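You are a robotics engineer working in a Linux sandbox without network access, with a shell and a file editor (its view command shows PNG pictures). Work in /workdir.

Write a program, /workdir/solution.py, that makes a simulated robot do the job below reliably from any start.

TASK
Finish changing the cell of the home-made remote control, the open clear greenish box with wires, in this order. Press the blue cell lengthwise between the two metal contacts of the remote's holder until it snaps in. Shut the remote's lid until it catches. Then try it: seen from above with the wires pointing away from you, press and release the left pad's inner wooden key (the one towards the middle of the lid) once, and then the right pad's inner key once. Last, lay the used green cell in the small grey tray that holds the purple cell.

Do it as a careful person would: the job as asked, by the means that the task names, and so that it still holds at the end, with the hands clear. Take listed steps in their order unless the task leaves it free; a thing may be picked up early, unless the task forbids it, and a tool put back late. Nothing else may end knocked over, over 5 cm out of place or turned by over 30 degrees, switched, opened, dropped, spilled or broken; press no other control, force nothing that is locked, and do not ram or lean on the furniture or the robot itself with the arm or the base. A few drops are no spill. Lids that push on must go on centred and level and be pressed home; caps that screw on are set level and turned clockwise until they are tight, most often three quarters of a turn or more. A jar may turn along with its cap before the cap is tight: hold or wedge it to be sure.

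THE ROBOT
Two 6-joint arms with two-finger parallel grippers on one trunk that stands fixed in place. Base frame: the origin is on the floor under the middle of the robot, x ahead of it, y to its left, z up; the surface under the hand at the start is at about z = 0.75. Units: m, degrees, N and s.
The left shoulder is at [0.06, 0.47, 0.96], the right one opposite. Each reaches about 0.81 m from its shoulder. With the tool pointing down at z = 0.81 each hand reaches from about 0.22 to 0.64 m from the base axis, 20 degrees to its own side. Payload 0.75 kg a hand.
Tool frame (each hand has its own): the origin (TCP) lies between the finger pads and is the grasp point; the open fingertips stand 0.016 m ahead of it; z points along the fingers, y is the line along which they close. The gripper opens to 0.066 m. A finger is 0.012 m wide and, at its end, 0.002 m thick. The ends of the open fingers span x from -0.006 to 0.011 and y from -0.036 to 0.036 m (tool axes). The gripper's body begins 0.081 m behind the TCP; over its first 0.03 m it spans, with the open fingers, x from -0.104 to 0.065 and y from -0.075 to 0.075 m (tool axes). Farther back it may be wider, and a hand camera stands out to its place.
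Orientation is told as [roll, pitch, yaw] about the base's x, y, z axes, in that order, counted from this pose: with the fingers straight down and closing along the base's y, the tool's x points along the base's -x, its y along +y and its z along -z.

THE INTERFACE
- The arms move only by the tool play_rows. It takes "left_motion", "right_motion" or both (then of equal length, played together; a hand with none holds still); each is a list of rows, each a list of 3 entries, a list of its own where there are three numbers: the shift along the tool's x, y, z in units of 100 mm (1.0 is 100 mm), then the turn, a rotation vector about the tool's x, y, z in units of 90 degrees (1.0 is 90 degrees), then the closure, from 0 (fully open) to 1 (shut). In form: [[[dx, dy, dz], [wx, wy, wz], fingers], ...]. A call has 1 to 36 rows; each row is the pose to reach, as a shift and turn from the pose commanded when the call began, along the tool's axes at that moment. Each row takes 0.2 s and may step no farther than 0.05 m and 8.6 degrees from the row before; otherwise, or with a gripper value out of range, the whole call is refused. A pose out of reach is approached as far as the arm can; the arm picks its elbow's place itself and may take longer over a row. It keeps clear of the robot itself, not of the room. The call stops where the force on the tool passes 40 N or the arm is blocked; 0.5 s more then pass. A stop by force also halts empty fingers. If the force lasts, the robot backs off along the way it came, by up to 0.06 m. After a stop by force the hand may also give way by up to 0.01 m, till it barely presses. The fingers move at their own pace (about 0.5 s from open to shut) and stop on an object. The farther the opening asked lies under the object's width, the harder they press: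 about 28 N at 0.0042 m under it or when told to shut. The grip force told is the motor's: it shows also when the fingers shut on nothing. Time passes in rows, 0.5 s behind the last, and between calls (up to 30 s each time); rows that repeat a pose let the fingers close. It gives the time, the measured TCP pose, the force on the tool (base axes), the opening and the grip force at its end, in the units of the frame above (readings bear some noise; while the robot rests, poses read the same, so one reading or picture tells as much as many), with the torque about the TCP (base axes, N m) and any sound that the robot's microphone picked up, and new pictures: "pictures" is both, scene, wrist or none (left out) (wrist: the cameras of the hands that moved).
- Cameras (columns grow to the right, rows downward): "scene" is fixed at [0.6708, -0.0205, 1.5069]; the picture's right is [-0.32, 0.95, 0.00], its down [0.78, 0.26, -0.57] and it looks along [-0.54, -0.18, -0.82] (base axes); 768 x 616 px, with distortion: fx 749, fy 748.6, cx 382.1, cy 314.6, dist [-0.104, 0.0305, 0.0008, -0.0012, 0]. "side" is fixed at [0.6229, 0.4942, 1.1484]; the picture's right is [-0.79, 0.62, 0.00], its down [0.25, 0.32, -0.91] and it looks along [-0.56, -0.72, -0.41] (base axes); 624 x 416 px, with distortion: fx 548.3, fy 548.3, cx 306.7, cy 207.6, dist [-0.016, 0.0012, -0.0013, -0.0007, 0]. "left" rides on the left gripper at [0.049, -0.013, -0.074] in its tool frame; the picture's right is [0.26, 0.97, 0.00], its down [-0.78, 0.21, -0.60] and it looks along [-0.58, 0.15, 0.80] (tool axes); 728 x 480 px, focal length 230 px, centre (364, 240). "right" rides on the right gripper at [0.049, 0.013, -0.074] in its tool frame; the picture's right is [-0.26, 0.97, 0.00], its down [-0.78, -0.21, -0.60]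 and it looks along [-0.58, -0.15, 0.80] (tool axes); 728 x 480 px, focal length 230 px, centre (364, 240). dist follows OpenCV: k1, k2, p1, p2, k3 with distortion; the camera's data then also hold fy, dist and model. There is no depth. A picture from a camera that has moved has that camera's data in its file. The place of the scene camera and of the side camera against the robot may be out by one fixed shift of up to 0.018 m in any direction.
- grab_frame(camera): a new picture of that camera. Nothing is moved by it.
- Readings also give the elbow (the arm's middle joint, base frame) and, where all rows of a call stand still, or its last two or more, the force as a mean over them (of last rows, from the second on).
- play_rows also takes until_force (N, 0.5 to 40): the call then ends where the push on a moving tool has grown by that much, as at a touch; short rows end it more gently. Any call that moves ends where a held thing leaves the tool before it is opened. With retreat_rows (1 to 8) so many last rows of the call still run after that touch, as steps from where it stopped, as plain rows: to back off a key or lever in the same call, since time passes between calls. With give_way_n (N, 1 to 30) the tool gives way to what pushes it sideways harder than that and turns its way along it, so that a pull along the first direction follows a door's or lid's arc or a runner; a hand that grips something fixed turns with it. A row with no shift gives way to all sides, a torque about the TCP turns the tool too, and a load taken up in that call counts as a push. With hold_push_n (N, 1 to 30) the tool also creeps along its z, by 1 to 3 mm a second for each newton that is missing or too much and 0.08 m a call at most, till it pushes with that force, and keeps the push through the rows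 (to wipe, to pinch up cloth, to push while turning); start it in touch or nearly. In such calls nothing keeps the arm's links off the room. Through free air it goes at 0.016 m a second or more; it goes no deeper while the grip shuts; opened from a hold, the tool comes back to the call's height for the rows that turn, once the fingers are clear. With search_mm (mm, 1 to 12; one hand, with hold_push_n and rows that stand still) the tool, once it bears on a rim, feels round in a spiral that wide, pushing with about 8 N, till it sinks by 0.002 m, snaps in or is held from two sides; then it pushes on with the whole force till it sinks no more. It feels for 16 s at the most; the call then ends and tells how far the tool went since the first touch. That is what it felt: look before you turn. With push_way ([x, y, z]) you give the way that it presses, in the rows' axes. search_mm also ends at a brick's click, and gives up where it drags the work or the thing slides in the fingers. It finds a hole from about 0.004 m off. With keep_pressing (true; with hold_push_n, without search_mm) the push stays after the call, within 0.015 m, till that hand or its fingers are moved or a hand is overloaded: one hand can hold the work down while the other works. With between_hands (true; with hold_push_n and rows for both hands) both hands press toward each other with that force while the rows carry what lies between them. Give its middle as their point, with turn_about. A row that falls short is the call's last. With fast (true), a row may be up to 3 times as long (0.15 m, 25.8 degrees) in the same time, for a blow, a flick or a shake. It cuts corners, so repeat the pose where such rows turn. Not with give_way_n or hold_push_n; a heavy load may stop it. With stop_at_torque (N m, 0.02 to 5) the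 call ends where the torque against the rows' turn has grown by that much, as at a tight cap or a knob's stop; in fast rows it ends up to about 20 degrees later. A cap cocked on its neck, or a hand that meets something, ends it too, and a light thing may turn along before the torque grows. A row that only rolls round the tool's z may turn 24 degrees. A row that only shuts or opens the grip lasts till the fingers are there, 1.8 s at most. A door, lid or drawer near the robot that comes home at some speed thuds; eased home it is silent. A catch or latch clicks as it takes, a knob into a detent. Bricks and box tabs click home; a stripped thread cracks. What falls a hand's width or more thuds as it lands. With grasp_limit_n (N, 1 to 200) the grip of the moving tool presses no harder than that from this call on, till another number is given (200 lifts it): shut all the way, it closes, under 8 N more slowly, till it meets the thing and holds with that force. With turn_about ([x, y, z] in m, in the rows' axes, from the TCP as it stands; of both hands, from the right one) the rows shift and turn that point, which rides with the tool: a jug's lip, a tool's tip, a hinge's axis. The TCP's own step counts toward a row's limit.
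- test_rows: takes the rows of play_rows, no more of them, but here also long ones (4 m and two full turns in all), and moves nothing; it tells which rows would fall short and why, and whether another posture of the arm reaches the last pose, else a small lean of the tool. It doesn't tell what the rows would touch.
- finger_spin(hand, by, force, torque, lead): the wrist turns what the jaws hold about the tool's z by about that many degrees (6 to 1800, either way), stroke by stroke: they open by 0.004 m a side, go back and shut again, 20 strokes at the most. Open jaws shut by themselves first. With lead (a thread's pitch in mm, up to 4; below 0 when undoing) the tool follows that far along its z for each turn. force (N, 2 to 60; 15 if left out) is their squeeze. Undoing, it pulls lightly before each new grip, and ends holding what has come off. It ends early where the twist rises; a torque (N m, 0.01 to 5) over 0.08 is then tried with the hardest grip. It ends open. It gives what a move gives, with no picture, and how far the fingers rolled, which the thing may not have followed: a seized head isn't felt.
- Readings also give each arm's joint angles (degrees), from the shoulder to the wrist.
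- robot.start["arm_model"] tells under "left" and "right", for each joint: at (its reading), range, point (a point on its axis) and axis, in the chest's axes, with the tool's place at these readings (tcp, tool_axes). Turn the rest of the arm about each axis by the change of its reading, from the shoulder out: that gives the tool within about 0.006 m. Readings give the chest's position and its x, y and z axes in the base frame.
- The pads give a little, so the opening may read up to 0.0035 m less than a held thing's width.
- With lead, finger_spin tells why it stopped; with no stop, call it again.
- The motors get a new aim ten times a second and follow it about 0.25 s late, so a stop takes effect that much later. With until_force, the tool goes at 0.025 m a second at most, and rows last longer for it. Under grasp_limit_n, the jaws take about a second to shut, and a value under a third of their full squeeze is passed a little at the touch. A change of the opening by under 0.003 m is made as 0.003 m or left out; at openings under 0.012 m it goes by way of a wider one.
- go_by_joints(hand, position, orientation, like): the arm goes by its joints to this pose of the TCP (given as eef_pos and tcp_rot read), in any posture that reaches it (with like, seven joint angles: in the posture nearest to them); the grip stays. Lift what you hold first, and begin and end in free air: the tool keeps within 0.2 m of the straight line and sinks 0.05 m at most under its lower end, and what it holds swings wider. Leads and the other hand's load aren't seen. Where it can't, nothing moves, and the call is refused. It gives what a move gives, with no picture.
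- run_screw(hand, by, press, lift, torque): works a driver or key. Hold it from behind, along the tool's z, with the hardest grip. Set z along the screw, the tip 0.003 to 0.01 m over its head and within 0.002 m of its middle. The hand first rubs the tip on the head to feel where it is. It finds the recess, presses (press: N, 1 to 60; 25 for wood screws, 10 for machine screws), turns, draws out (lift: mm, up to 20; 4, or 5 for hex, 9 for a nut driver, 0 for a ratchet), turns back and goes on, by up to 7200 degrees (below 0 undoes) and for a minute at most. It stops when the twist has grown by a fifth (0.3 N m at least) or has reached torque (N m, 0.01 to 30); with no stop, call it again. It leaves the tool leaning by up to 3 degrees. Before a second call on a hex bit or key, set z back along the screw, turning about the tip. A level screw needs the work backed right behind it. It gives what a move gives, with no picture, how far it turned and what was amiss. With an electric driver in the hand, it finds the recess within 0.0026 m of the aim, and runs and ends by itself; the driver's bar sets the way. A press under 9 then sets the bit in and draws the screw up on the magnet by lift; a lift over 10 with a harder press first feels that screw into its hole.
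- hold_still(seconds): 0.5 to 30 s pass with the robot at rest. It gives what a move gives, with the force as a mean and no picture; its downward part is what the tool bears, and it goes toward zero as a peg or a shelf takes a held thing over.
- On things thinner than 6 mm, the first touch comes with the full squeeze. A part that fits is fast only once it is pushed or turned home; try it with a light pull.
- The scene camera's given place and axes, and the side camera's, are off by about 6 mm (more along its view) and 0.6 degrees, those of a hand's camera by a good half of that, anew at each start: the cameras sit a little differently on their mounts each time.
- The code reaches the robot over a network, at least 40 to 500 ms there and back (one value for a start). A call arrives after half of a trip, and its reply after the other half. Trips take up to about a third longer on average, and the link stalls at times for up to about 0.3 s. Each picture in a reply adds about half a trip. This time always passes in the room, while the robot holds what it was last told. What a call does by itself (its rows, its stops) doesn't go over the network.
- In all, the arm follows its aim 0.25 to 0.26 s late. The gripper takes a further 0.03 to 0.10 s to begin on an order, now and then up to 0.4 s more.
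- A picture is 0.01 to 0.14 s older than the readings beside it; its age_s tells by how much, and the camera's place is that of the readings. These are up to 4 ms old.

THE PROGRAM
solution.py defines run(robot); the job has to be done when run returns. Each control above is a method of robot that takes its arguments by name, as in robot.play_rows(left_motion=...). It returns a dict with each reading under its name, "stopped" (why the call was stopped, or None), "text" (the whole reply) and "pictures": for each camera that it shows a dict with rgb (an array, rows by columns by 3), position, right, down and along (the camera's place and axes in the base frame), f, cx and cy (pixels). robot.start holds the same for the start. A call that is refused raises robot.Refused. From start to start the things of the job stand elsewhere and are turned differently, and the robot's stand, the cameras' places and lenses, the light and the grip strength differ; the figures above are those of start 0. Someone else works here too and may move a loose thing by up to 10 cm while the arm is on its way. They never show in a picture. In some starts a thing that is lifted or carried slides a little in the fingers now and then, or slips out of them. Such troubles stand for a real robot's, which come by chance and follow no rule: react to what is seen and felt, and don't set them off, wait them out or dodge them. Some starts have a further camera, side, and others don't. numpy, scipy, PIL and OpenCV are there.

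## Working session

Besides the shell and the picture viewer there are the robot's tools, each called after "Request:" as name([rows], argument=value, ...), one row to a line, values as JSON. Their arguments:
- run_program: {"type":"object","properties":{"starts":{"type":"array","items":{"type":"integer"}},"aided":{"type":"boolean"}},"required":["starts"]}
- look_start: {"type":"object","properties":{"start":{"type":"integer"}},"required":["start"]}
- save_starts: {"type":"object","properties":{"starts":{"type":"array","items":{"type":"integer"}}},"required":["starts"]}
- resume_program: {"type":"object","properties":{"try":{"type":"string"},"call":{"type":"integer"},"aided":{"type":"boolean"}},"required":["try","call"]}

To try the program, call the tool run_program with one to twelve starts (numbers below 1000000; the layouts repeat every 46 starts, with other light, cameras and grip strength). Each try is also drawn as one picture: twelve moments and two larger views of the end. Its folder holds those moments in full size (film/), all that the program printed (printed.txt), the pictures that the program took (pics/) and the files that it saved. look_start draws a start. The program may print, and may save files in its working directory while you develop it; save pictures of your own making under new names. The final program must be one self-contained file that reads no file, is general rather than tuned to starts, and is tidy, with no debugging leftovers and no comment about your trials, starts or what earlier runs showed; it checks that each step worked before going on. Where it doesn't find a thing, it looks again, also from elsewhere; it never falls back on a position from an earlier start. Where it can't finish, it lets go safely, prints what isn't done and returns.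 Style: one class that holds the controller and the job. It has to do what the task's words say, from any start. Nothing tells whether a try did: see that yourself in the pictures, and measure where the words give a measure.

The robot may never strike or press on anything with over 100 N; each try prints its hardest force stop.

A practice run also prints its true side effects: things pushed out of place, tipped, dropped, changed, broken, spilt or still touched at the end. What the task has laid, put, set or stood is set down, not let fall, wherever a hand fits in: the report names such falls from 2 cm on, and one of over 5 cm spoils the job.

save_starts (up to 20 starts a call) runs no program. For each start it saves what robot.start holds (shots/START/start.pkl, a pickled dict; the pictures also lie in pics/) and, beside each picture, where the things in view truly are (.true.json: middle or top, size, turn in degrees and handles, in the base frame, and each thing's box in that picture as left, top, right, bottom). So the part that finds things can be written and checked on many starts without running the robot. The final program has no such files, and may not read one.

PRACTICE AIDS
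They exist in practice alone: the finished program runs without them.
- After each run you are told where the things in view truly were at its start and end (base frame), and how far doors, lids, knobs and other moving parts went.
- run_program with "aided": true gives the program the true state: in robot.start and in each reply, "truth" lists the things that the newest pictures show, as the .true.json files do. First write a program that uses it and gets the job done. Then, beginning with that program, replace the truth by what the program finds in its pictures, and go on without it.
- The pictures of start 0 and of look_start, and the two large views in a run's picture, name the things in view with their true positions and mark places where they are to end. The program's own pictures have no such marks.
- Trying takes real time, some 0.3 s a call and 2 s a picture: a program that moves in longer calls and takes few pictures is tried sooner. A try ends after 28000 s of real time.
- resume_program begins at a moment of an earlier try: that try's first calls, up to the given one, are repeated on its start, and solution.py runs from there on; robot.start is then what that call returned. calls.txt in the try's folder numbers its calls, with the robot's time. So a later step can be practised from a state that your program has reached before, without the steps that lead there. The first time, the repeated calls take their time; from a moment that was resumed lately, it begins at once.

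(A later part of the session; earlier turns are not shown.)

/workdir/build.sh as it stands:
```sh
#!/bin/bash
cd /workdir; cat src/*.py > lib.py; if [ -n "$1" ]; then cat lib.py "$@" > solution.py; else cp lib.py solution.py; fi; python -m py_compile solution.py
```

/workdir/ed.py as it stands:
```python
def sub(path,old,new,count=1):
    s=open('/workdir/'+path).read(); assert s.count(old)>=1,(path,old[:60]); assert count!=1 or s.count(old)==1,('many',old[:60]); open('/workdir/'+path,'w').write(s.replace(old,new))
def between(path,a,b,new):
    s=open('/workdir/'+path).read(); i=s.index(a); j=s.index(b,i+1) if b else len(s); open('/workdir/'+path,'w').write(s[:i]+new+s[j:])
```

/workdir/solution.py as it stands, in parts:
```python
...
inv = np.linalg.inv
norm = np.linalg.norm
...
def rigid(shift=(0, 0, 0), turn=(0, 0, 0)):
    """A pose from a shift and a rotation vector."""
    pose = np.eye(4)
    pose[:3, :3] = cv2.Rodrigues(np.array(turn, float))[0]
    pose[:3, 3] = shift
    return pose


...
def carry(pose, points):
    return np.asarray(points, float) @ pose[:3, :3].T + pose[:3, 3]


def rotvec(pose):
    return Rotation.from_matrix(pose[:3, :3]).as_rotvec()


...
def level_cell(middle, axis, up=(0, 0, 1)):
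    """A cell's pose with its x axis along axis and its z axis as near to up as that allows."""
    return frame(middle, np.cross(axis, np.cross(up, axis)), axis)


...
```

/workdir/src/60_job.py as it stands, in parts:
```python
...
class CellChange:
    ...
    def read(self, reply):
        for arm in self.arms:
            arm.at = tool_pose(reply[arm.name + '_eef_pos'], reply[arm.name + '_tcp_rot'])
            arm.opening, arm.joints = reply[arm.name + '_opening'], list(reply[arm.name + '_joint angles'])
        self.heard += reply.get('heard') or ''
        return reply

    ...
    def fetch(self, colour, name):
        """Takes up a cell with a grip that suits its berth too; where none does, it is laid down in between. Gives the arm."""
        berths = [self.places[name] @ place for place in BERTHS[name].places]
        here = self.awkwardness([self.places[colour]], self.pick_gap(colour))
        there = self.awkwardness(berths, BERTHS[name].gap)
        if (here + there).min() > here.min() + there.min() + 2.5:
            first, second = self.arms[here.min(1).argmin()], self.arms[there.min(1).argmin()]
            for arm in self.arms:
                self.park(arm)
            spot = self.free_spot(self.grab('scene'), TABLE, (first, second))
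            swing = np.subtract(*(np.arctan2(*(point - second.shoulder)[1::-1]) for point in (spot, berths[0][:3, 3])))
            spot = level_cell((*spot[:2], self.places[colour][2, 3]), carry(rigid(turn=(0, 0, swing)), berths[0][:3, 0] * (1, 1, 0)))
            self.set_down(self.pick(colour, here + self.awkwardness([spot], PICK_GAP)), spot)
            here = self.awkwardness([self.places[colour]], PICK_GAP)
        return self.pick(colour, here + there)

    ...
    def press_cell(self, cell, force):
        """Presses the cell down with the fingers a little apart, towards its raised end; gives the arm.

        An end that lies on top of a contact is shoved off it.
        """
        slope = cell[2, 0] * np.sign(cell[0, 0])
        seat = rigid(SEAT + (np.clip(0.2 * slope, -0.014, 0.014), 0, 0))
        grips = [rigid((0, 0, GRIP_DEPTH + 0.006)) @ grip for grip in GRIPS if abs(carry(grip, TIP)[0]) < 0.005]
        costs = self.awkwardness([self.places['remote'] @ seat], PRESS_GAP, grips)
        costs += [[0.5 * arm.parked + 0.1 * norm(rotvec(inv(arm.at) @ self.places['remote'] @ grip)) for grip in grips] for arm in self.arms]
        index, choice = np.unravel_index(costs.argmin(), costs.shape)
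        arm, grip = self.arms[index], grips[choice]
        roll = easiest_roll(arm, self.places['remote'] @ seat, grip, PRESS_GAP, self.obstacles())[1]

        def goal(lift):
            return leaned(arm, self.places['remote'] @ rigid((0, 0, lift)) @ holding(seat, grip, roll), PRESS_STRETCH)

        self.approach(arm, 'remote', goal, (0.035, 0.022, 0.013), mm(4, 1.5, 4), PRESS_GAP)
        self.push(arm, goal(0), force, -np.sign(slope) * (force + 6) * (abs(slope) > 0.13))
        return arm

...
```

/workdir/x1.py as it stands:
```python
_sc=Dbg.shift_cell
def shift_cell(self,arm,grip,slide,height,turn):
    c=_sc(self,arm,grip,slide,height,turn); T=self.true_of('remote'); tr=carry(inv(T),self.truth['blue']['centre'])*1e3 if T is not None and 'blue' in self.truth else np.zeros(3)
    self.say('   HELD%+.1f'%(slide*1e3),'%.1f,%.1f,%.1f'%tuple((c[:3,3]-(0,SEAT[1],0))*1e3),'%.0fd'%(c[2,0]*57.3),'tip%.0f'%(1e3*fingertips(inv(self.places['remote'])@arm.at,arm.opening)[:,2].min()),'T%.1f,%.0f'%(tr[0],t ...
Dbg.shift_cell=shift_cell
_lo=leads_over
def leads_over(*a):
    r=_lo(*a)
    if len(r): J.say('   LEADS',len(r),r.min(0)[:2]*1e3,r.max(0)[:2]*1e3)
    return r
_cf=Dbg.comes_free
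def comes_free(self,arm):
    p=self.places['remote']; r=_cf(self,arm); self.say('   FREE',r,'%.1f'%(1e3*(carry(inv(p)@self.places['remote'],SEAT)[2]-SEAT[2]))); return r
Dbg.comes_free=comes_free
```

```bash
cd /workdir && cat src/40_arm.py src/50_plan.py; awk 'length>130{print FILENAME":"FNR": "length}' src/*.py; python -m pyflakes lib.py 2>&1 | head
```

```text
# ---------------------------------------------------------------- arms

HANDS = ('left', 'right')
DOWN = np.diag([-1.0, 1.0, -1.0])
WRIST_TO_TOOL = np.array([[0, 0, 1.0], [0, 1, 0], [-1, 0, 0]])
FULL_STRETCH, MOST_STRETCH, PRESS_STRETCH, EASY_STRETCH = 0.983, 0.971, 0.961, 0.948
STRETCH_STEP, MOST_ROLL = 0.0022, 2.95
STIFFNESS = np.array([250.0, 246.0, 700.0, 115.0, 115.0, 115.0])
# How far friction keeps each joint behind its command, as the joint's angle grows and as it falls.
LAG = np.radians([[-0.15, 0.4, 0.1, -0.2, -0.25, -0.2], [0.15, 2.5, 0.8, 0.2, 0.15, 0.2]])
SHOULDER, INWARD = np.eye(6)[1], np.array([0, -0.5, 1, 0, -0.5, 0])


def tool_pose(position, angles):
    pose = rigid(position)
    pose[:3, :3] = Rotation.from_euler('xyz', angles, degrees=True).as_matrix() @ DOWN
    return pose


def wrist_of(arm, pose):
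    return pose[:3, 3] - arm.hand * pose[:3, 2] - arm.shoulder


def stretch(arm, pose):
    return norm(wrist_of(arm, pose)) / (arm.upper + arm.fore)


def joints_of(arm, pose):
    """Waist, shoulder, elbow and the three wrist angles for a tool pose."""
    x, y, z = wrist_of(arm, pose)
    bend = np.arccos(np.clip((x * x + y * y + z * z - arm.upper ** 2 - arm.fore ** 2) / (2 * arm.upper * arm.fore), -1, 1))
    waist = np.arctan2(y, x)
    pitch = np.arctan2(-z, np.hypot(x, y)) - np.arctan2(arm.fore * np.sin(bend), arm.upper + arm.fore * np.cos(bend))
    w = (rigid(turn=(0, 0, waist)) @ rigid(turn=(0, pitch + bend, 0)))[:3, :3].T @ pose[:3, :3] @ WRIST_TO_TOOL.T
    return np.array([waist, pitch, bend, np.arctan2(w[1, 0], -w[2, 0]), np.arccos(w[0, 0]), np.arctan2(w[0, 1], w[0, 2])])


def pose_of(arm, q):
    pose = rigid(arm.shoulder, (0, 0, q[0])) @ rigid(turn=(0, q[1], 0)) @ rigid((arm.upper, 0, 0), (0, q[2], 0))
    pose = pose @ rigid((arm.fore, 0, 0), (q[3], 0, 0)) @ rigid(turn=(0, q[4], 0)) @ rigid((arm.hand, 0, 0), (q[5], 0, 0))
    pose[:3, :3] = pose[:3, :3] @ WRIST_TO_TOOL
    return pose


def give_of(arm, q, force):
    """How far the joints must be commanded past q for the fingertips to push with this force."""
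    tip = carry(pose_of(arm, q), TIP)
    jacobian = np.array([carry(pose_of(arm, q + 1e-5 * step), TIP) - tip for step in np.eye(6)]) / 1e-5
    return jacobian @ force / STIFFNESS


def leaned(arm, pose, most=MOST_STRETCH, least=0.0, about=TIP):
    """The pose, leaned about a point of the tool till the arm's stretch lies between least and most."""
    about = carry(pose, about)
    for _ in range(14):
        excess = stretch(arm, pose) - np.clip(stretch(arm, pose), least, most)
        if abs(excess) < 1e-6:
            break
        pose = turned(pose, np.clip(3 * excess, -0.08, 0.08) * unit(np.cross(pose[:3, 2], wrist_of(arm, pose))), about)
    return pose


def reachable(arm, pose, most=EASY_STRETCH, about=TIP):
    """The pose, leaned and rolled back as far as the arm needs."""
    pose = leaned(arm, pose, most, about=about)
    roll = joints_of(arm, pose)[5]
    allowed = roll if abs(roll) < MOST_ROLL else np.copysign(MOST_ROLL, joints_of(arm, arm.at)[5])
    return pose @ rigid(turn=(0, 0, allowed - roll))


def tip_at(point, across, along=(0, 0, -1)):
    """The tool pose with its fingertips at point, pointing along, and with its camera on the side across."""
    return frame(point, along, across) @ rigid(-TIP)


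def way_between(arm, start, goal, pace):
    """Poses along the straight way, with the wrist's roll kept inside its range."""
    roll = joints_of(arm, start)[5], joints_of(arm, goal)[5]
    count = int(max(norm(goal[:3, 3] - start[:3, 3]) / pace, abs(roll[1] - roll[0]) / 0.11,
                    norm(rotvec(inv(start) @ goal)) / 0.11)) + 1
    most = max(MOST_STRETCH, stretch(arm, start), stretch(arm, goal)) + 1e-6
    poses = []
    for share in np.arange(1, count + 1) / count:
        between = start + share * (goal - start)
        pose = leaned(arm, frame(between[:3, 3], between[:3, 2], (-1, 0, 0)), most)
        poses.append(pose @ rigid(turn=(0, 0, roll[0] + share * (roll[1] - roll[0]) - joints_of(arm, pose)[5])))
    return poses


def way_through(arm, start, goals, pace):
    poses = [start]
    for goal in goals:
        poses += way_between(arm, poses[-1], goal, pace)
    return poses[1:]


def joint_way(arm, start, end, pace):
    """Poses on the way from one set of joint angles to another."""
    count = int(max(norm(pose_of(arm, end)[:3, 3] - pose_of(arm, start)[:3, 3]) / pace, np.abs(end - start).max() / 0.1)) + 1
    return [pose_of(arm, start + share * (end - start)) for share in np.arange(1, count + 1) / count]


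def fine_way(arm, start, goal, span, pace, slack=0.002):
    """A short way that ends with the shoulder going down and the elbow opening, since the hand lands surely only then.

    For that the tool leans a little, if the stretch is near span already. A rise of the shoulder up to slack is left out.
    """
    onward = min(stretch(arm, start) + STRETCH_STEP, FULL_STRETCH)
    span = onward if abs(span - onward) < 0.012 else span
    start, end = joints_of(arm, start), joints_of(arm, leaned(arm, goal, span, span))
    if end[1] > start[1] - slack:
        return joint_way(arm, start, np.where(SHOULDER, np.maximum(start, end), end), pace)
    above = end - 0.014 * SHOULDER + 0.012 * INWARD
    return joint_way(arm, start, above, pace) + joint_way(arm, above, end, pace / 2)


def lag_of(arm):
    """How far the joints trail their command; what exceeds the elbow's friction is only noise in the command's reach."""
    lag = joints_of(arm, arm.at) - joints_of(arm, arm.aim)
    return lag + (np.clip(lag[2], *arm.lag[:, 2]) - lag[2]) * INWARD


def aims_for(arm, poses):
    """Joint commands that take the tool through the poses, each joint led by the lag that it shows in its direction.

    Also gives how far each joint has gone since it last turned back.
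    """
    q, lag = joints_of(arm, arm.at), lag_of(arm)
    travel, aims = np.zeros(6), []
    for pose in poses:
        step = joints_of(arm, pose) - q
        wanted = np.where(np.abs(step) > 6e-4, np.where(step > 0, *arm.lag), lag)
        if abs(wanted[1] - lag[1]) > 0.015:
            aims.append(q - wanted)
        travel = np.where(travel * step > 0, travel + step, step)
        q, lag = q + step, wanted
        aims.append(q - lag)
    return aims, travel


# ---------------------------------------------------------------- room for the hand, and ways to hold a cell

def lattice(xs, ys, zs):
    return np.stack(np.meshgrid(xs, ys, zs), -1).reshape(-1, 3) / 1000


OPEN_GAP, PICK_GAP, LOOSE_GAP, PRESS_GAP, LEAST_CHANGE = 0.066, 0.023, 0.0159, 0.006, 0.0033
HOVER, CARRY_HEIGHT, GRIP_DEPTH = 0.105, 0.038, 0.0042
IN_SIGHT = mm(30, 0, 58)  # a point of the tool's frame that its camera sees well
GRIPPER = [ConvexHull(corners).equations for corners in (
    *(mm(*hull) for hull in FINGER_HULLS), box_corners(-104, 65, -15, 64, -140, -81), box_corners(25, 75, -15, 27, -95, -55))]
BODY = np.vstack([box_corners(-104, 65, -75, 75, -111, -81), box_corners(25, 75, -37, 37, -95, -55)])
CARRIED = ConvexHull(box_corners(-30, 40, -15, 1, 4, 20)).equations
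PLATFORM = lattice([200], np.arange(-400, 401, 12), [800, 830])
BOX_POINTS = np.vstack([lattice(np.linspace(-49, 48, 14), [-3, 9, 21, 33], [15]), lattice([-49, 48], [-37, -29, -21, -12], [14])])
LID_POINTS = np.vstack([lattice(np.linspace(-49, 48, 14), np.linspace(-30, 33, 9), [14, 20]),
                        *(lattice(key[:2], key[2:], [26]) for key in KEYS)])
GRIPS = [rigid((offset, 0, 0), (0, pitch, 0)) @ tip_at((0, 0, -GRIP_DEPTH), (side, 0, 0))
         for side in (1, -1) for offset in mm(0, -10, 10) for pitch in np.radians(range(-28, 29, 4))]
ROLLS = np.radians(range(-30, 31, 5))


def clearance(pose, gap, obstacles, hulls=GRIPPER):
    """About the least distance between the hand and the points."""
    points = (obstacles - pose[:3, 3]) @ pose[:3, :3]
    points[:, 1] = np.abs(points[:, 1]) - gap / 2
    return min((points @ hull[:, :3].T + hull[:, 3]).max(1).min() for hull in hulls)


def overreach(arm, pose):
    return (max(0, stretch(arm, pose) - 0.95) / 0.014) ** 2


def strain(arm, pose):
    """Nothing for a pose well within the arm's range, and about one where it nears the end of its length or roll."""
    return overreach(arm, pose) + (max(0, abs(joints_of(arm, pose)[5]) - 2.5) / 0.15) ** 2


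def holding(place, grip, roll):
    """The tool's pose for a grip on a cell at place, with the hand rolled about the cell."""
    return place @ rigid(turn=(roll, 0, 0)) @ grip


def easiest_roll(arm, place, grip, gap, obstacles):
    """How awkward a grip on a cell at place is at its best, and the roll for that."""
    best = (np.inf, 0.0)
    for roll in sorted(ROLLS, key=abs):
        pose = holding(place, grip, roll)
        cost = (roll / 0.3) ** 2 + (grip[0, 2] / 0.4) ** 2 + (carry(grip, TIP)[0] / 0.012) ** 2
        cost += strain(arm, pose) if cost < best[0] else 0
        cost += (max(0, 0.009 - clearance(pose, gap, obstacles)) / 0.005) ** 2 if cost < best[0] else 0
        best = min(best, (cost, roll))
    return best


def fingertips(pose, gap):
    return carry(pose, np.vstack([finger_points(FINGER_HULLS[0][:4], gap, side) for side in (1, -1)]))


def lowest_tip(pose, gap):
    """The lowest corner of the fingertips, or the middle of several that are about as low."""
    corners = fingertips(pose, gap)
    weights = np.exp((corners[:, 2].min() - corners[:, 2]) / 0.001)
    return weights @ corners / weights.sum()


def braced(key, brace, side, height, lean):
    """The tool's pose in the remote with one finger on the lid at key + brace and the other that high over the lid at key.

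    The hand leans about the line through both fingertips.
    """
    line = unit((0, 0, height) - brace)
    pose = rigid(turn=lean * line) @ frame((0, 0, 0), line[2] * line - (0, 0, 1), np.cross(brace, (0, 0, side)))
    return rigid(key + 1.04 * brace - lowest_tip(pose, norm(brace))) @ pose


def rocking(arm, place, key, brace, side):
    """Braced poses that lower the free finger onto the key. The hand leans away from the shoulder as far as its reach
    needs, and more at first, so that the shoulder never has to rise."""
    outward = np.sign(np.cross(place[:3, :3] @ brace, arm.shoulder - place[:3, 3])[2])
    poses, lean, shoulder = [], 0.21, np.inf
    for height in np.linspace(0.0015, 0.0085, 7):
        for lean in np.arange(lean, 0.85, 0.004):
            pose = braced(key, brace, side, height, outward * lean)
            if stretch(arm, place @ pose) < PRESS_STRETCH and joints_of(arm, place @ pose)[1] < shoulder - 0.001:
                break
        poses, shoulder = [pose] + poses, joints_of(arm, place @ pose)[1]
    return poses


def easiest_rocking(arm, place, key):
    """The fingers' gap and the poses in the remote that press a key with little lean and well clear of the other keys."""
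    tops = [lattice(np.linspace(*top[:2], 6), np.linspace(*top[2:], 6), [26]) for top in KEYS]
    others = np.vstack(sorted(tops, key=lambda top: norm(top.mean(0) - key))[1:])

    def cost(option):
        gap, poses = option
        first, last = place @ poses[0], place @ poses[-1]
        near = max(0, 0.006 - min(clearance(pose, gap, others) for pose in poses[:5]))
        low = max(0, TABLE + 0.04 - carry(first, BODY)[:, 2].min())
        turn = abs(joints_of(arm, first)[5] - joints_of(arm, arm.at)[5])
        awkward = (norm(first[:2, 2]) / 0.4) ** 2 + strain(arm, first) + strain(arm, last) + 0.05 * turn
        return awkward + (near / 0.003) ** 2 + (low / 0.015) ** 2

    braces = np.array(BRACES) * (-np.sign(key[0]), 1, 1)
    return min(((norm(brace), rocking(arm, place, key, brace, side)) for brace in braces for side in (1, -1)), key=cost)


def over_rails(hand, gap):
    """How far a hand (remote's frame) may still sink before its fingers meet the holder's rails."""
    return fingertips(hand, gap)[:, 2].min() - TIP_FLOOR


def detours(start, end, centre):
    """Ways from start to end, all as complex numbers, that keep at a distance from centre."""
    start, end = start - centre, end - centre
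    turn = np.angle(end / start)
    for sweep in (turn, turn - np.sign(turn) * 2 * np.pi):
        for radius in (0.1, 0.13):
            first, last = (np.arccos(min(1, radius / abs(point))) for point in (start, end))
            angles = np.arange(max(first, 0.45), abs(sweep) - last, 0.45)
            arc = np.minimum(radius, abs(start) * (1 + 0.6 * angles)) * np.exp(1j * (np.angle(start) + np.sign(sweep) * angles))
            yield centre + np.r_[start, arc, end]


def route(arm, goal, gap, obstacles, lid):
    """Goals that lead to goal clear of the obstacles: straight, round the point lid or, last of all, over it."""
    straight = way_between(arm, arm.at, goal, 0.003)
    ways = [[]] + [[rigid((0, 0, lift)) @ straight[int(share * len(straight))] for share in (0.1, 0.9)] for lift in (0.04, 0.09)]
    for spots in detours(*(complex(*point[:2]) for point in (arm.at[:3, 3], goal[:3, 3], lid))):
        lengths = np.cumsum(np.abs(np.diff(spots)))
        poses = [straight[int(length / (lengths[-1] + 1e-6) * len(straight))] for length in lengths[:-1]]
        ways.append([rigid((spot.real - pose[0, 3], spot.imag - pose[1, 3], 0)) @ pose for spot, pose in zip(spots[1:], poses)])

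    def cost(goals):
        poses = np.array(way_through(arm, arm.at, goals, 0.012))
        room = np.array([clearance(pose, gap, obstacles, GRIPPER + [CARRIED] * bool(arm.held)) for pose in poses])
        climb = poses[:, 2, 3].max() - max(arm.at[2, 3], goal[2, 3])
        tight = (np.maximum(0, 0.022 - room) / 0.01) ** 2 + (np.maximum(0, 0.004 - room) / 0.002) ** 2
        lean = norm(poses[:, :2, 2], axis=1).max()
        return tight.sum() + 0.06 * len(poses) + (lean / 0.35) ** 4 + climb * (400 if arm.held else 40)

    return min(([leaned(arm, pose) for pose in way] + [goal] for way in ways), key=cost)


src/60_job.py:529: 133
src/60_job.py:644: 141
python3.13: No module named pyflakes
```

```bash
cd /workdir && python - <<'E'
from ed import *
f='src/60_job.py'
sub(f,'''            spot = level_cell((*spot[:2], self.places[colour][2, 3]), carry(rigid(turn=(0, 0, swing)), berths[0][:3, 0] * (1, 1, 0)))
''','''            axis = carry(rigid(turn=(0, 0, swing)), berths[0][:3, 0] * (1, 1, 0))
            spot = level_cell((*spot[:2], self.places[colour][2, 3]), axis)
''')
sub(f,'''        costs += [[0.5 * arm.parked + 0.1 * norm(rotvec(inv(arm.at) @ self.places['remote'] @ grip)) for grip in grips] for arm in self.arms]
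''','''        costs += [[0.5 * arm.parked + 0.1 * norm(rotvec(inv(arm.at) @ self.places['remote'] @ grip)) for grip in grips]
                  for arm in self.arms]
''')
E
./build.sh; python - <<'E'
import ast,re,collections
s=open('/workdir/solution.py').read(); t=ast.parse(s)
words=collections.Counter(re.findall(r'[A-Za-z_]\w*',s))
names=set()
for n in ast.walk(t):
    if isinstance(n,(ast.FunctionDef,)): names.add(n.name); names|={a.arg for a in n.args.args}
    if isinstance(n,ast.Name) and isinstance(n.ctx,ast.Store): names.add(n.id)
    if isinstance(n,ast.Attribute) and isinstance(n.ctx,ast.Store): names.add(n.attr)
    if isinstance(n,ast.alias): names.add(n.asname or n.name)
print([n for n in names if words[n]<2])
for f in ast.walk(t):
    if isinstance(f,ast.FunctionDef):
        st={n.id for n in ast.walk(f) if isinstance(n,ast.Name) and isinstance(n.ctx,ast.Store)}|{a.arg for a in f.args.args}
        ld={n.id for n in ast.walk(f) if isinstance(n,ast.Name) and isinstance(n.ctx,ast.Load)}
        u=st-ld-{'_','self'}
        if u: print(f.name,u)
E
./build.sh dbg.py x1.py
```

```text
['__init__']
```

Request:
run_program(starts=[138,139,140,141,142,143,144,145,146,148,149,150], aided=true)

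```text
start 138: the program ran to its end; ended at 223 s after 171 calls; force stops 0; side effects: none; picture: runs/074_start138/film.png
truly, at the start (base frame, m): remote control middle [0.376, -0.056, 0.76], turned -71.0 degrees; remote control lid middle [0.318, -0.076, 0.792], turned to 120.2 degrees (shut 0.0, open 125.0); left pad inner key middle [0.305, -0.062, 0.795], slid to -0.0 (shut 0.0, open 0.002); right pad inner key middle [0.318, -0.1, 0.797], slid to -0.0 (shut 0.0, open 0.002); lithium cell middle [0.243, -0.008, 0.757], turned -6.0 degrees; cell tray top [0.34, 0.1, 0.753], turned -90.0 degrees; right pad outer key middle [0.326, -0.124, 0.796], slid to -0.0 (shut 0.0, open 0.002); right pad forward key middle [0.316, -0.115, 0.809], slid to -0.0 (shut 0.0, open 0.002); near gear motor flag middle [0.433, -0.14, 0.755], turned to 0.0 degrees (shut 0.0, open 360.0); right pad reverse key middle [0.328, -0.109, 0.785], slid to -0.0 (shut 0.0, open 0.002); lithium cell middle [0.3, -0.17, 0.757], turned -90.0 degrees; near gear motor middle [0.45, -0.126, 0.755], turned 130.0 degrees; near small motor flag middle [0.435, -0.11, 0.758], turned to -0.0 degrees (shut 0.0, open 360.0); near small motor middle [0.44, -0.108, 0.758], turned 112.0 degrees; wire snippet middle [0.41, -0.379, 0.751], turned -70.0 degrees; spare motor shaft middle [0.394, -0.394, 0.758], turned to -0.0 degrees (shut 0.0, open 360.0)
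truly, at the end (base frame, m): remote control middle [0.385, -0.064, 0.76], turned -69.0 degrees; remote control lid middle [0.383, -0.064, 0.77], turned to -0.0 degrees (shut 0.0, open 125.0); left pad inner key middle [0.383, -0.045, 0.775], slid to -0.0 (shut 0.0, open 0.002); right pad inner key middle [0.399, -0.082, 0.775], slid to -0.0 (shut 0.0, open 0.002); lithium cell middle [0.34, 0.101, 0.761], turned 90.0 degrees; cell tray top [0.341, 0.1, 0.753], turned -90.0 degrees; spare motor middle [0.385, -0.41, 0.758], turned -30.0 degrees; spare motor shaft middle [0.394, -0.394, 0.758], turned to -0.0 degrees (shut 0.0, open 360.0); wire snippet middle [0.365, -0.469, 0.751], turned -20.0 degrees; spare motor middle [0.39, -0.51, 0.758], turned -110.0 degrees; wire snippet middle [0.41, -0.379, 0.751], turned -70.0 degrees; solder coil middle [0.44, -0.44, 0.754], turned -90.0 degrees; craft stick offcut middle [0.375, 0.302, 0.751], turned 10.0 degrees; cardboard plate middle [0.45, 0.39, 0.751], turned -86.0 degrees; craft stick middle [0.44, 0.266, 0.751], turned -82.0 degrees; brass tip cleaner middle [0.525, -0.415, 0.761], turned -90.0 degrees
truly, parts that move: remote control lid turns from 0 (shut) to 125 (open) degrees: 120.2 at the start, -0 to 122 on the way, -0 at the end; left pad inner key slides from 0 (shut) to 2 (open) mm: -0 at the start, -0 to 1.5 on the way, -0 at the end; right pad inner key slides from 0 (shut) to 2 (open) mm: -0 at the start, -0 to 1.5 on the way, -0 at the end; right pad outer key slides from 0 (shut) to 2 (open) mm: -0 at the start, -0 to -0 on the way, -0 at the end; right pad forward key slides from 0 (shut) to 2 (open) mm: -0 at the start, -0 to -0 on the way, -0 at the end; near gear motor flag turns from 0 (shut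) to 360 (open) degrees: 0 at the start, 0 to 0 on the way, 0 at the end; right pad reverse key slides from 0 (shut) to 2 (open) mm: -0 at the start, -0 to -0 on the way, -0 at the end; near small motor flag turns from 0 (shut) to 360 (open) degrees: -0 at the start, -0 to 43907.5 on the way, 43907.5 at the end
The job is done.

start 139: the program ran to its end; ended at 351 s after 201 calls; force stops 0; side effects: none; picture: runs/074_start139/film.png
truly, at the start (base frame, m): remote control middle [0.603, 0.1, 0.76], turned -55.0 degrees; remote control lid middle [0.552, 0.066, 0.792], turned to 120.2 degrees (shut 0.0, open 125.0); left pad inner key middle [0.536, 0.076, 0.795], slid to -0.0 (shut 0.0, open 0.002); right pad inner key middle [0.559, 0.042, 0.797], slid to -0.0 (shut 0.0, open 0.002); lithium cell middle [0.371, 0.071, 0.757], turned 175.0 degrees; cell tray top [0.44, 0.15, 0.753], turned -90.0 degrees; lithium cell middle [0.4, -0.12, 0.757], turned -90.0 degrees; craft stick offcut middle [0.475, 0.352, 0.751], turned 10.0 degrees; craft stick middle [0.54, 0.316, 0.751], turned -82.0 degrees; craft stick middle [0.554, 0.289, 0.751], turned -87.0 degrees; craft stick middle [0.547, 0.262, 0.751], turned -80.0 degrees; cardboard plate middle [0.55, 0.44, 0.751], turned -86.0 degrees; craft stick middle [0.54, 0.235, 0.751], turned -87.0 degrees; craft stick offcut middle [0.615, 0.345, 0.751], turned -50.0 degrees; craft stick offcut middle [0.628, 0.372, 0.751], turned -155.0 degrees; craft stick offcut middle [0.655, 0.385, 0.751], turned 40.0 degrees
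truly, at the end (base frame, m): remote control middle [0.601, 0.1, 0.76], turned -55.0 degrees; remote control lid middle [0.599, 0.1, 0.77], turned to -0.0 degrees (shut 0.0, open 125.0); left pad inner key middle [0.595, 0.118, 0.775], slid to -0.0 (shut 0.0, open 0.002); right pad inner key middle [0.619, 0.086, 0.775], slid to -0.0 (shut 0.0, open 0.002); lithium cell middle [0.44, 0.146, 0.761], turned 89.0 degrees; cell tray top [0.44, 0.15, 0.753], turned -90.0 degrees; craft stick offcut middle [0.475, 0.352, 0.751], turned 10.0 degrees; spare motor middle [0.49, -0.46, 0.758], turned -110.0 degrees; spare motor middle [0.485, -0.36, 0.758], turned -30.0 degrees; craft stick offcut middle [0.475, 0.55, 0.751], turned -18.0 degrees; solder coil middle [0.54, -0.39, 0.754], turned -90.0 degrees; cardboard plate middle [0.55, 0.44, 0.751], turned -86.0 degrees; craft stick middle [0.54, 0.316, 0.751], turned -82.0 degrees; pliers middle [0.504, -0.632, 0.756], turned -78.0 degrees; craft stick middle [0.554, 0.289, 0.751], turned -87.0 degrees; craft stick middle [0.547, 0.262, 0.751], turned -80.0 degrees
truly, parts that move: remote control lid turns from 0 (shut) to 125 (open) degrees: 120.2 at the start, -0 to 121.4 on the way, -0 at the end; left pad inner key slides from 0 (shut) to 2 (open) mm: -0 at the start, -0 to 1.5 on the way, -0 at the end; right pad inner key slides from 0 (shut) to 2 (open) mm: -0 at the start, -0 to 1.5 on the way, -0 at the end; right pad forward key slides from 0 (shut) to 2 (open) mm: -0 at the start, -0 to -0 on the way, -0 at the end; right pad outer key slides from 0 (shut) to 2 (open) mm: -0 at the start, -0 to -0 on the way, -0 at the end; left pad forward key slides from 0 (shut) to 2 (open) mm: -0 at the start, -0 to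 -0 on the way, -0 at the end; right pad reverse key slides from 0 (shut) to 2 (open) mm: -0 at the start, -0 to -0 on the way, -0 at the end; left pad outer key slides from 0 (shut) to 2 (open) mm: -0 at the start, -0 to -0 on the way, -0 at the end
The job is done.

start 140: the program ran to its end; ended at 321 s after 197 calls; force stops 0; side effects: none; picture: runs/074_start140/film.png
truly, at the start (base frame, m): remote control middle [0.515, 0.109, 0.76], turned 143.0 degrees; remote control lid middle [0.552, 0.157, 0.792], turned to 120.2 degrees (shut 0.0, open 125.0); left pad inner key middle [0.571, 0.153, 0.795], slid to -0.0 (shut 0.0, open 0.002); right pad inner key middle [0.539, 0.178, 0.797], slid to -0.0 (shut 0.0, open 0.002); lithium cell middle [0.3, 0.096, 0.757], turned -161.0 degrees; cell tray top [0.39, 0.15, 0.753], turned -90.0 degrees; craft stick offcut middle [0.425, 0.352, 0.751], turned 10.0 degrees; craft stick middle [0.49, 0.316, 0.751], turned -82.0 degrees; green and black wire middle [0.389, 0.024, 0.753]; blue and red wire middle [0.388, 0.025, 0.753]; lithium cell middle [0.35, -0.12, 0.757], turned -90.0 degrees; craft stick middle [0.504, 0.289, 0.751], turned -87.0 degrees; right pad forward key middle [0.533, 0.191, 0.809], slid to -0.0 (shut 0.0, open 0.002); cardboard plate middle [0.5, 0.44, 0.751], turned -86.0 degrees; craft stick middle [0.497, 0.262, 0.751], turned -80.0 degrees; right pad outer key middle [0.519, 0.193, 0.796], slid to -0.0 (shut 0.0, open 0.002)
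truly, at the end (base frame, m): remote control middle [0.502, 0.102, 0.76], turned 146.0 degrees; remote control lid middle [0.504, 0.103, 0.77], turned to -0.0 degrees (shut 0.0, open 125.0); left pad inner key middle [0.515, 0.087, 0.775], slid to -0.0 (shut 0.0, open 0.002); right pad inner key middle [0.48, 0.109, 0.775], slid to -0.0 (shut 0.0, open 0.002); lithium cell middle [0.392, 0.148, 0.761], turned 88.0 degrees; cell tray top [0.39, 0.15, 0.753], turned -90.0 degrees; craft stick offcut middle [0.425, 0.352, 0.751], turned 10.0 degrees; spare motor middle [0.44, -0.46, 0.758], turned -110.0 degrees; spare motor middle [0.435, -0.36, 0.758], turned -30.0 degrees; craft stick offcut middle [0.425, 0.55, 0.751], turned -18.0 degrees; solder coil middle [0.49, -0.39, 0.754], turned -90.0 degrees; cardboard plate middle [0.5, 0.44, 0.751], turned -86.0 degrees; craft stick middle [0.49, 0.316, 0.751], turned -82.0 degrees; craft stick middle [0.504, 0.289, 0.751], turned -87.0 degrees; craft stick middle [0.497, 0.262, 0.751], turned -80.0 degrees; pliers middle [0.455, -0.632, 0.756], turned -78.0 degrees
truly, parts that move: remote control lid turns from 0 (shut) to 125 (open) degrees: 120.2 at the start, -0 to 122.7 on the way, -0 at the end; left pad inner key slides from 0 (shut) to 2 (open) mm: -0 at the start, -0 to 1.5 on the way, -0 at the end; right pad inner key slides from 0 (shut) to 2 (open) mm: -0 at the start, -0 to 1.5 on the way, -0 at the end; right pad forward key slides from 0 (shut) to 2 (open) mm: -0 at the start, -0 to -0 on the way, -0 at the end; right pad outer key slides from 0 (shut) to 2 (open) mm: -0 at the start, -0 to -0 on the way, -0 at the end; far small motor flag turns from 0 (shut) to 360 (open) degrees: 0 at the start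, 0 to 50737.9 on the way, 50737.9 at the end; far gear motor flag turns from 0 (shut) to 360 (open) degrees: -0 at the start, -0 to -0 on the way, -0 at the end; test button slides from 0 (shut) to 2 (open) mm: -0 at the start, -0 to -0 on the way, -0 at the end
The job is done.

start 141: the program ran to its end; ended at 295 s after 203 calls; force stops 0; side effects: none; picture: runs/074_start141/film.png
truly, at the start (base frame, m): remote control middle [0.568, 0.149, 0.762], turned 6.0 degrees; remote control lid middle [0.574, 0.085, 0.789], turned to 122.0 degrees (shut 0.0, open 125.0); left pad inner key middle [0.557, 0.075, 0.792], slid to -0.0 (shut 0.0, open 0.002); right pad inner key middle [0.597, 0.079, 0.793], slid to -0.0 (shut 0.0, open 0.002); lithium cell middle [0.308, 0.162, 0.757], turned -49.0 degrees; cell tray top [0.39, 0.2, 0.753], turned -90.0 degrees; lithium cell middle [0.35, -0.07, 0.757], turned -90.0 degrees; left pad outer key middle [0.529, 0.072, 0.793], slid to -0.0 (shut 0.0, open 0.002); left pad forward key middle [0.545, 0.066, 0.803], slid to -0.0 (shut 0.0, open 0.002); lithium cell middle [0.414, 0.2, 0.761], turned -89.0 degrees; cell tray middle [0.39, 0.2, 0.757], turned -90.0 degrees; left pad reverse key middle [0.542, 0.081, 0.782], slid to -0.0 (shut 0.0, open 0.002); craft stick middle [0.49, 0.285, 0.751], turned -87.0 degrees; right pad forward key middle [0.611, 0.072, 0.804], slid to -0.0 (shut 0.0, open 0.002); craft stick middle [0.497, 0.312, 0.751], turned -80.0 degrees; right pad reverse key middle [0.608, 0.088, 0.782], slid to -0.0 (shut 0.0, open 0.002)
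truly, at the end (base frame, m): remote control middle [0.553, 0.159, 0.761], turned -9.0 degrees; remote control lid middle [0.552, 0.157, 0.772], turned to -0.0 degrees (shut 0.0, open 125.0); left pad inner key middle [0.535, 0.167, 0.777], slid to -0.0 (shut 0.0, open 0.002); right pad inner key middle [0.575, 0.162, 0.777], slid to -0.0 (shut 0.0, open 0.002); lithium cell middle [0.39, 0.197, 0.761], turned 89.0 degrees; cell tray top [0.39, 0.2, 0.753], turned -90.0 degrees; craft stick offcut middle [0.425, 0.402, 0.751], turned 10.0 degrees; spare motor middle [0.44, -0.41, 0.758], turned -110.0 degrees; spare motor middle [0.435, -0.31, 0.758], turned -30.0 degrees; craft stick middle [0.49, 0.366, 0.751], turned -82.0 degrees; solder coil middle [0.49, -0.34, 0.754], turned -90.0 degrees; cardboard plate middle [0.5, 0.49, 0.751], turned -86.0 degrees; pliers middle [0.454, -0.582, 0.756], turned -78.0 degrees; craft stick middle [0.504, 0.339, 0.751], turned -87.0 degrees; craft stick offcut middle [0.425, 0.6, 0.751], turned -18.0 degrees; craft stick middle [0.497, 0.312, 0.751], turned -80.0 degrees
truly, parts that move: remote control lid turns from 0 (shut) to 125 (open) degrees: 122 at the start, -0 to 125 on the way, -0 at the end; left pad inner key slides from 0 (shut) to 2 (open) mm: -0 at the start, -0 to 1.5 on the way, -0 at the end; right pad inner key slides from 0 (shut) to 2 (open) mm: -0 at the start, -0 to 1.5 on the way, -0 at the end; left pad outer key slides from 0 (shut) to 2 (open) mm: -0 at the start, -0 to -0 on the way, -0 at the end; left pad forward key slides from 0 (shut) to 2 (open) mm: -0 at the start, -0 to -0 on the way, -0 at the end; left pad reverse key slides from 0 (shut) to 2 (open) mm: -0 at the start, -0 to -0 on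 the way, -0 at the end; right pad forward key slides from 0 (shut) to 2 (open) mm: -0 at the start, -0 to -0 on the way, -0 at the end; right pad reverse key slides from 0 (shut) to 2 (open) mm: -0 at the start, -0 to -0 on the way, -0 at the end
The job is done.

start 142: the program ran to its end; ended at 255 s after 182 calls; force stops 0; side effects: none; picture: runs/074_start142/film.png
truly, at the start (base frame, m): remote control middle [0.34, -0.123, 0.76], turned 101.0 degrees; remote control lid middle [0.4, -0.111, 0.792], turned to 120.2 degrees (shut 0.0, open 125.0); left pad inner key middle [0.411, -0.127, 0.795], slid to -0.0 (shut 0.0, open 0.002); right pad inner key middle [0.404, -0.087, 0.797], slid to -0.0 (shut 0.0, open 0.002); lithium cell middle [0.247, 0.02, 0.757], turned -177.0 degrees; cell tray top [0.34, 0.05, 0.753], turned -90.0 degrees; lithium cell middle [0.364, 0.05, 0.761], turned -89.0 degrees; cell tray middle [0.34, 0.05, 0.757], turned -90.0 degrees; right pad forward key middle [0.408, -0.073, 0.809], slid to -0.0 (shut 0.0, open 0.002); right pad outer key middle [0.398, -0.063, 0.796], slid to -0.0 (shut 0.0, open 0.002); lithium cell middle [0.3, -0.22, 0.757], turned -90.0 degrees; right pad reverse key middle [0.395, -0.077, 0.785], slid to -0.0 (shut 0.0, open 0.002); near gear motor flag middle [0.295, -0.032, 0.755], turned to 0.0 degrees (shut 0.0, open 360.0); craft stick middle [0.44, 0.135, 0.751], turned -87.0 degrees; left pad outer key middle [0.417, -0.154, 0.797], slid to -0.0 (shut 0.0, open 0.002); near gear motor middle [0.276, -0.043, 0.755], turned -58.0 degrees
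truly, at the end (base frame, m): remote control middle [0.334, -0.13, 0.76], turned 100.0 degrees; remote control lid middle [0.336, -0.131, 0.77], turned to -0.0 degrees (shut 0.0, open 125.0); left pad inner key middle [0.332, -0.15, 0.775], slid to -0.0 (shut 0.0, open 0.002); right pad inner key middle [0.323, -0.11, 0.775], slid to -0.0 (shut 0.0, open 0.002); lithium cell middle [0.339, 0.052, 0.761], turned -88.0 degrees; cell tray top [0.335, 0.05, 0.753], turned -89.0 degrees; spare motor middle [0.385, -0.46, 0.758], turned -30.0 degrees; craft stick offcut middle [0.375, 0.45, 0.751], turned -18.0 degrees; solder coil middle [0.44, -0.49, 0.754], turned -90.0 degrees; spare motor middle [0.39, -0.56, 0.758], turned -110.0 degrees; cardboard plate middle [0.45, 0.34, 0.751], turned -86.0 degrees; craft stick offcut middle [0.375, 0.252, 0.751], turned 10.0 degrees; cardboard plate middle [0.45, 0.52, 0.751], turned -97.0 degrees; brass tip cleaner middle [0.525, -0.465, 0.761], turned -90.0 degrees; left pad outer key middle [0.336, -0.177, 0.775], slid to -0.0 (shut 0.0, open 0.002); left pad forward key middle [0.321, -0.165, 0.775], slid to -0.0 (shut 0.0, open 0.002)
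truly, parts that move: remote control lid turns from 0 (shut) to 125 (open) degrees: 120.2 at the start, -0 to 121.9 on the way, -0 at the end; left pad inner key slides from 0 (shut) to 2 (open) mm: -0 at the start, -0 to 1.5 on the way, -0 at the end; right pad inner key slides from 0 (shut) to 2 (open) mm: -0 at the start, -0 to 1.5 on the way, -0 at the end; right pad forward key slides from 0 (shut) to 2 (open) mm: -0 at the start, -0 to -0 on the way, -0 at the end; right pad outer key slides from 0 (shut) to 2 (open) mm: -0 at the start, -0 to -0 on the way, -0 at the end; right pad reverse key slides from 0 (shut) to 2 (open) mm: -0 at the start, -0 to -0 on the way, -0 at the end; near gear motor flag turns from 0 (shut) to 360 (open) degrees: 0 at the start, 0 to 0 on the way, 0 at the end; left pad outer key slides from 0 (shut) to 2 (open) mm: -0 at the start, -0 to -0 on the way, -0 at the end
The job is done.

start 143: the program ran to its end; ended at 233 s after 165 calls; force stops 0; side effects: none; picture: runs/074_start143/film.png
truly, at the start (base frame, m): remote control middle [0.401, -0.044, 0.76], turned -139.0 degrees; remote control lid middle [0.361, 0.003, 0.792], turned to 120.2 degrees (shut 0.0, open 125.0); left pad inner key middle [0.369, 0.02, 0.795], slid to -0.0 (shut 0.0, open 0.002); right pad inner key middle [0.338, -0.006, 0.797], slid to -0.0 (shut 0.0, open 0.002); lithium cell middle [0.291, 0.015, 0.757], turned 98.0 degrees; cell tray top [0.39, 0.1, 0.753], turned -90.0 degrees; left pad forward key middle [0.375, 0.034, 0.808], slid to -0.0 (shut 0.0, open 0.002); left pad outer key middle [0.39, 0.039, 0.797], slid to -0.0 (shut 0.0, open 0.002); right pad forward key middle [0.324, -0.009, 0.809],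 slid to -0.0 (shut 0.0, open 0.002); right pad outer key middle [0.32, -0.023, 0.796], slid to -0.0 (shut 0.0, open 0.002); left pad reverse key middle [0.384, 0.024, 0.785], slid to -0.0 (shut 0.0, open 0.002); lithium cell middle [0.35, -0.17, 0.757], turned -90.0 degrees; lithium cell middle [0.414, 0.1, 0.761], turned -89.0 degrees; cell tray middle [0.39, 0.1, 0.757], turned -90.0 degrees; right pad reverse key middle [0.334, -0.019, 0.785], slid to -0.0 (shut 0.0, open 0.002); near gear motor flag middle [0.343, -0.128, 0.755], turned to 0.0 degrees (shut 0.0, open 360.0)
truly, at the end (base frame, m): remote control middle [0.406, -0.056, 0.76], turned -138.0 degrees; remote control lid middle [0.406, -0.054, 0.77], turned to -0.0 degrees (shut 0.0, open 125.0); left pad inner key middle [0.423, -0.047, 0.775], slid to -0.0 (shut 0.0, open 0.002); right pad inner key middle [0.394, -0.076, 0.775], slid to -0.0 (shut 0.0, open 0.002); lithium cell middle [0.39, 0.103, 0.761], turned 90.0 degrees; cell tray top [0.389, 0.1, 0.753], turned -90.0 degrees; spare motor middle [0.435, -0.41, 0.758], turned -30.0 degrees; spare motor middle [0.44, -0.51, 0.758], turned -110.0 degrees; craft stick offcut middle [0.425, 0.302, 0.751], turned 10.0 degrees; solder coil middle [0.49, -0.44, 0.754], turned -90.0 degrees; craft stick middle [0.49, 0.266, 0.751], turned -82.0 degrees; brass tip cleaner middle [0.575, -0.415, 0.761], turned -90.0 degrees; craft stick middle [0.504, 0.239, 0.751], turned -87.0 degrees; blue and red wire middle [0.459, -0.192, 0.753]; green and black wire middle [0.46, -0.192, 0.753]; craft stick middle [0.497, 0.212, 0.751], turned -80.0 degrees
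truly, parts that move: remote control lid turns from 0 (shut) to 125 (open) degrees: 120.2 at the start, -0 to 121.9 on the way, -0 at the end; left pad inner key slides from 0 (shut) to 2 (open) mm: -0 at the start, -0 to 1.5 on the way, -0 at the end; right pad inner key slides from 0 (shut) to 2 (open) mm: -0 at the start, -0 to 1.5 on the way, -0 at the end; left pad forward key slides from 0 (shut) to 2 (open) mm: -0 at the start, -0 to -0 on the way, -0 at the end; left pad outer key slides from 0 (shut) to 2 (open) mm: -0 at the start, -0 to -0 on the way, -0 at the end; right pad forward key slides from 0 (shut) to 2 (open) mm: -0 at the start, -0 to -0 on the way, -0 at the end; right pad outer key slides from 0 (shut) to 2 (open) mm: -0 at the start, -0 to -0 on the way, -0 at the end; left pad reverse key slides from 0 (shut) to 2 (open) mm: -0 at the start, -0 to -0 on the way, -0 at the end
The job is done.

start 144: the program ran to its end; ended at 324 s after 217 calls; force stops 0; side effects: none; picture: runs/074_start144/film.png
truly, at the start (base frame, m): remote control middle [0.567, 0.044, 0.76], turned -4.0 degrees; remote control lid middle [0.562, -0.017, 0.792], turned to 120.2 degrees (shut 0.0, open 125.0); left pad inner key middle [0.544, -0.024, 0.795], slid to -0.0 (shut 0.0, open 0.002); right pad inner key middle [0.584, -0.027, 0.797], slid to -0.0 (shut 0.0, open 0.002); lithium cell middle [0.299, 0.008, 0.757], turned -3.0 degrees; cell tray top [0.39, 0.1, 0.753], turned -90.0 degrees; lithium cell middle [0.35, -0.17, 0.757], turned -90.0 degrees; left pad forward key middle [0.53, -0.03, 0.808], slid to -0.0 (shut 0.0, open 0.002); left pad outer key middle [0.516, -0.022, 0.797], slid to -0.0 (shut 0.0, open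 0.002); left pad reverse key middle [0.53, -0.016, 0.785], slid to -0.0 (shut 0.0, open 0.002); right pad forward key middle [0.596, -0.035, 0.809], slid to -0.0 (shut 0.0, open 0.002); cardboard plate middle [0.5, 0.57, 0.751], turned -97.0 degrees; lithium cell middle [0.414, 0.1, 0.761], turned -89.0 degrees; cell tray middle [0.39, 0.1, 0.757], turned -90.0 degrees; craft stick offcut middle [0.425, 0.5, 0.751], turned -18.0 degrees; right pad outer key middle [0.609, -0.029, 0.796], slid to -0.0 (shut 0.0, open 0.002)
truly, at the end (base frame, m): remote control middle [0.547, 0.064, 0.76], turned -9.0 degrees; remote control lid middle [0.546, 0.062, 0.77], turned to -0.0 degrees (shut 0.0, open 125.0); left pad inner key middle [0.529, 0.071, 0.775], slid to -0.0 (shut 0.0, open 0.002); right pad inner key middle [0.569, 0.067, 0.775], slid to -0.0 (shut 0.0, open 0.002); lithium cell middle [0.388, 0.099, 0.761], turned -91.0 degrees; cell tray top [0.39, 0.1, 0.753], turned -90.0 degrees; spare motor middle [0.435, -0.41, 0.758], turned -30.0 degrees; craft stick offcut middle [0.425, 0.5, 0.751], turned -18.0 degrees; spare motor middle [0.44, -0.51, 0.758], turned -110.0 degrees; craft stick offcut middle [0.425, 0.302, 0.751], turned 10.0 degrees; solder coil middle [0.49, -0.44, 0.754], turned -90.0 degrees; cardboard plate middle [0.5, 0.39, 0.751], turned -86.0 degrees; craft stick middle [0.49, 0.266, 0.751], turned -82.0 degrees; cardboard plate middle [0.5, 0.57, 0.751], turned -97.0 degrees; brass tip cleaner middle [0.575, -0.415, 0.761], turned -90.0 degrees; craft stick middle [0.504, 0.239, 0.751], turned -87.0 degrees
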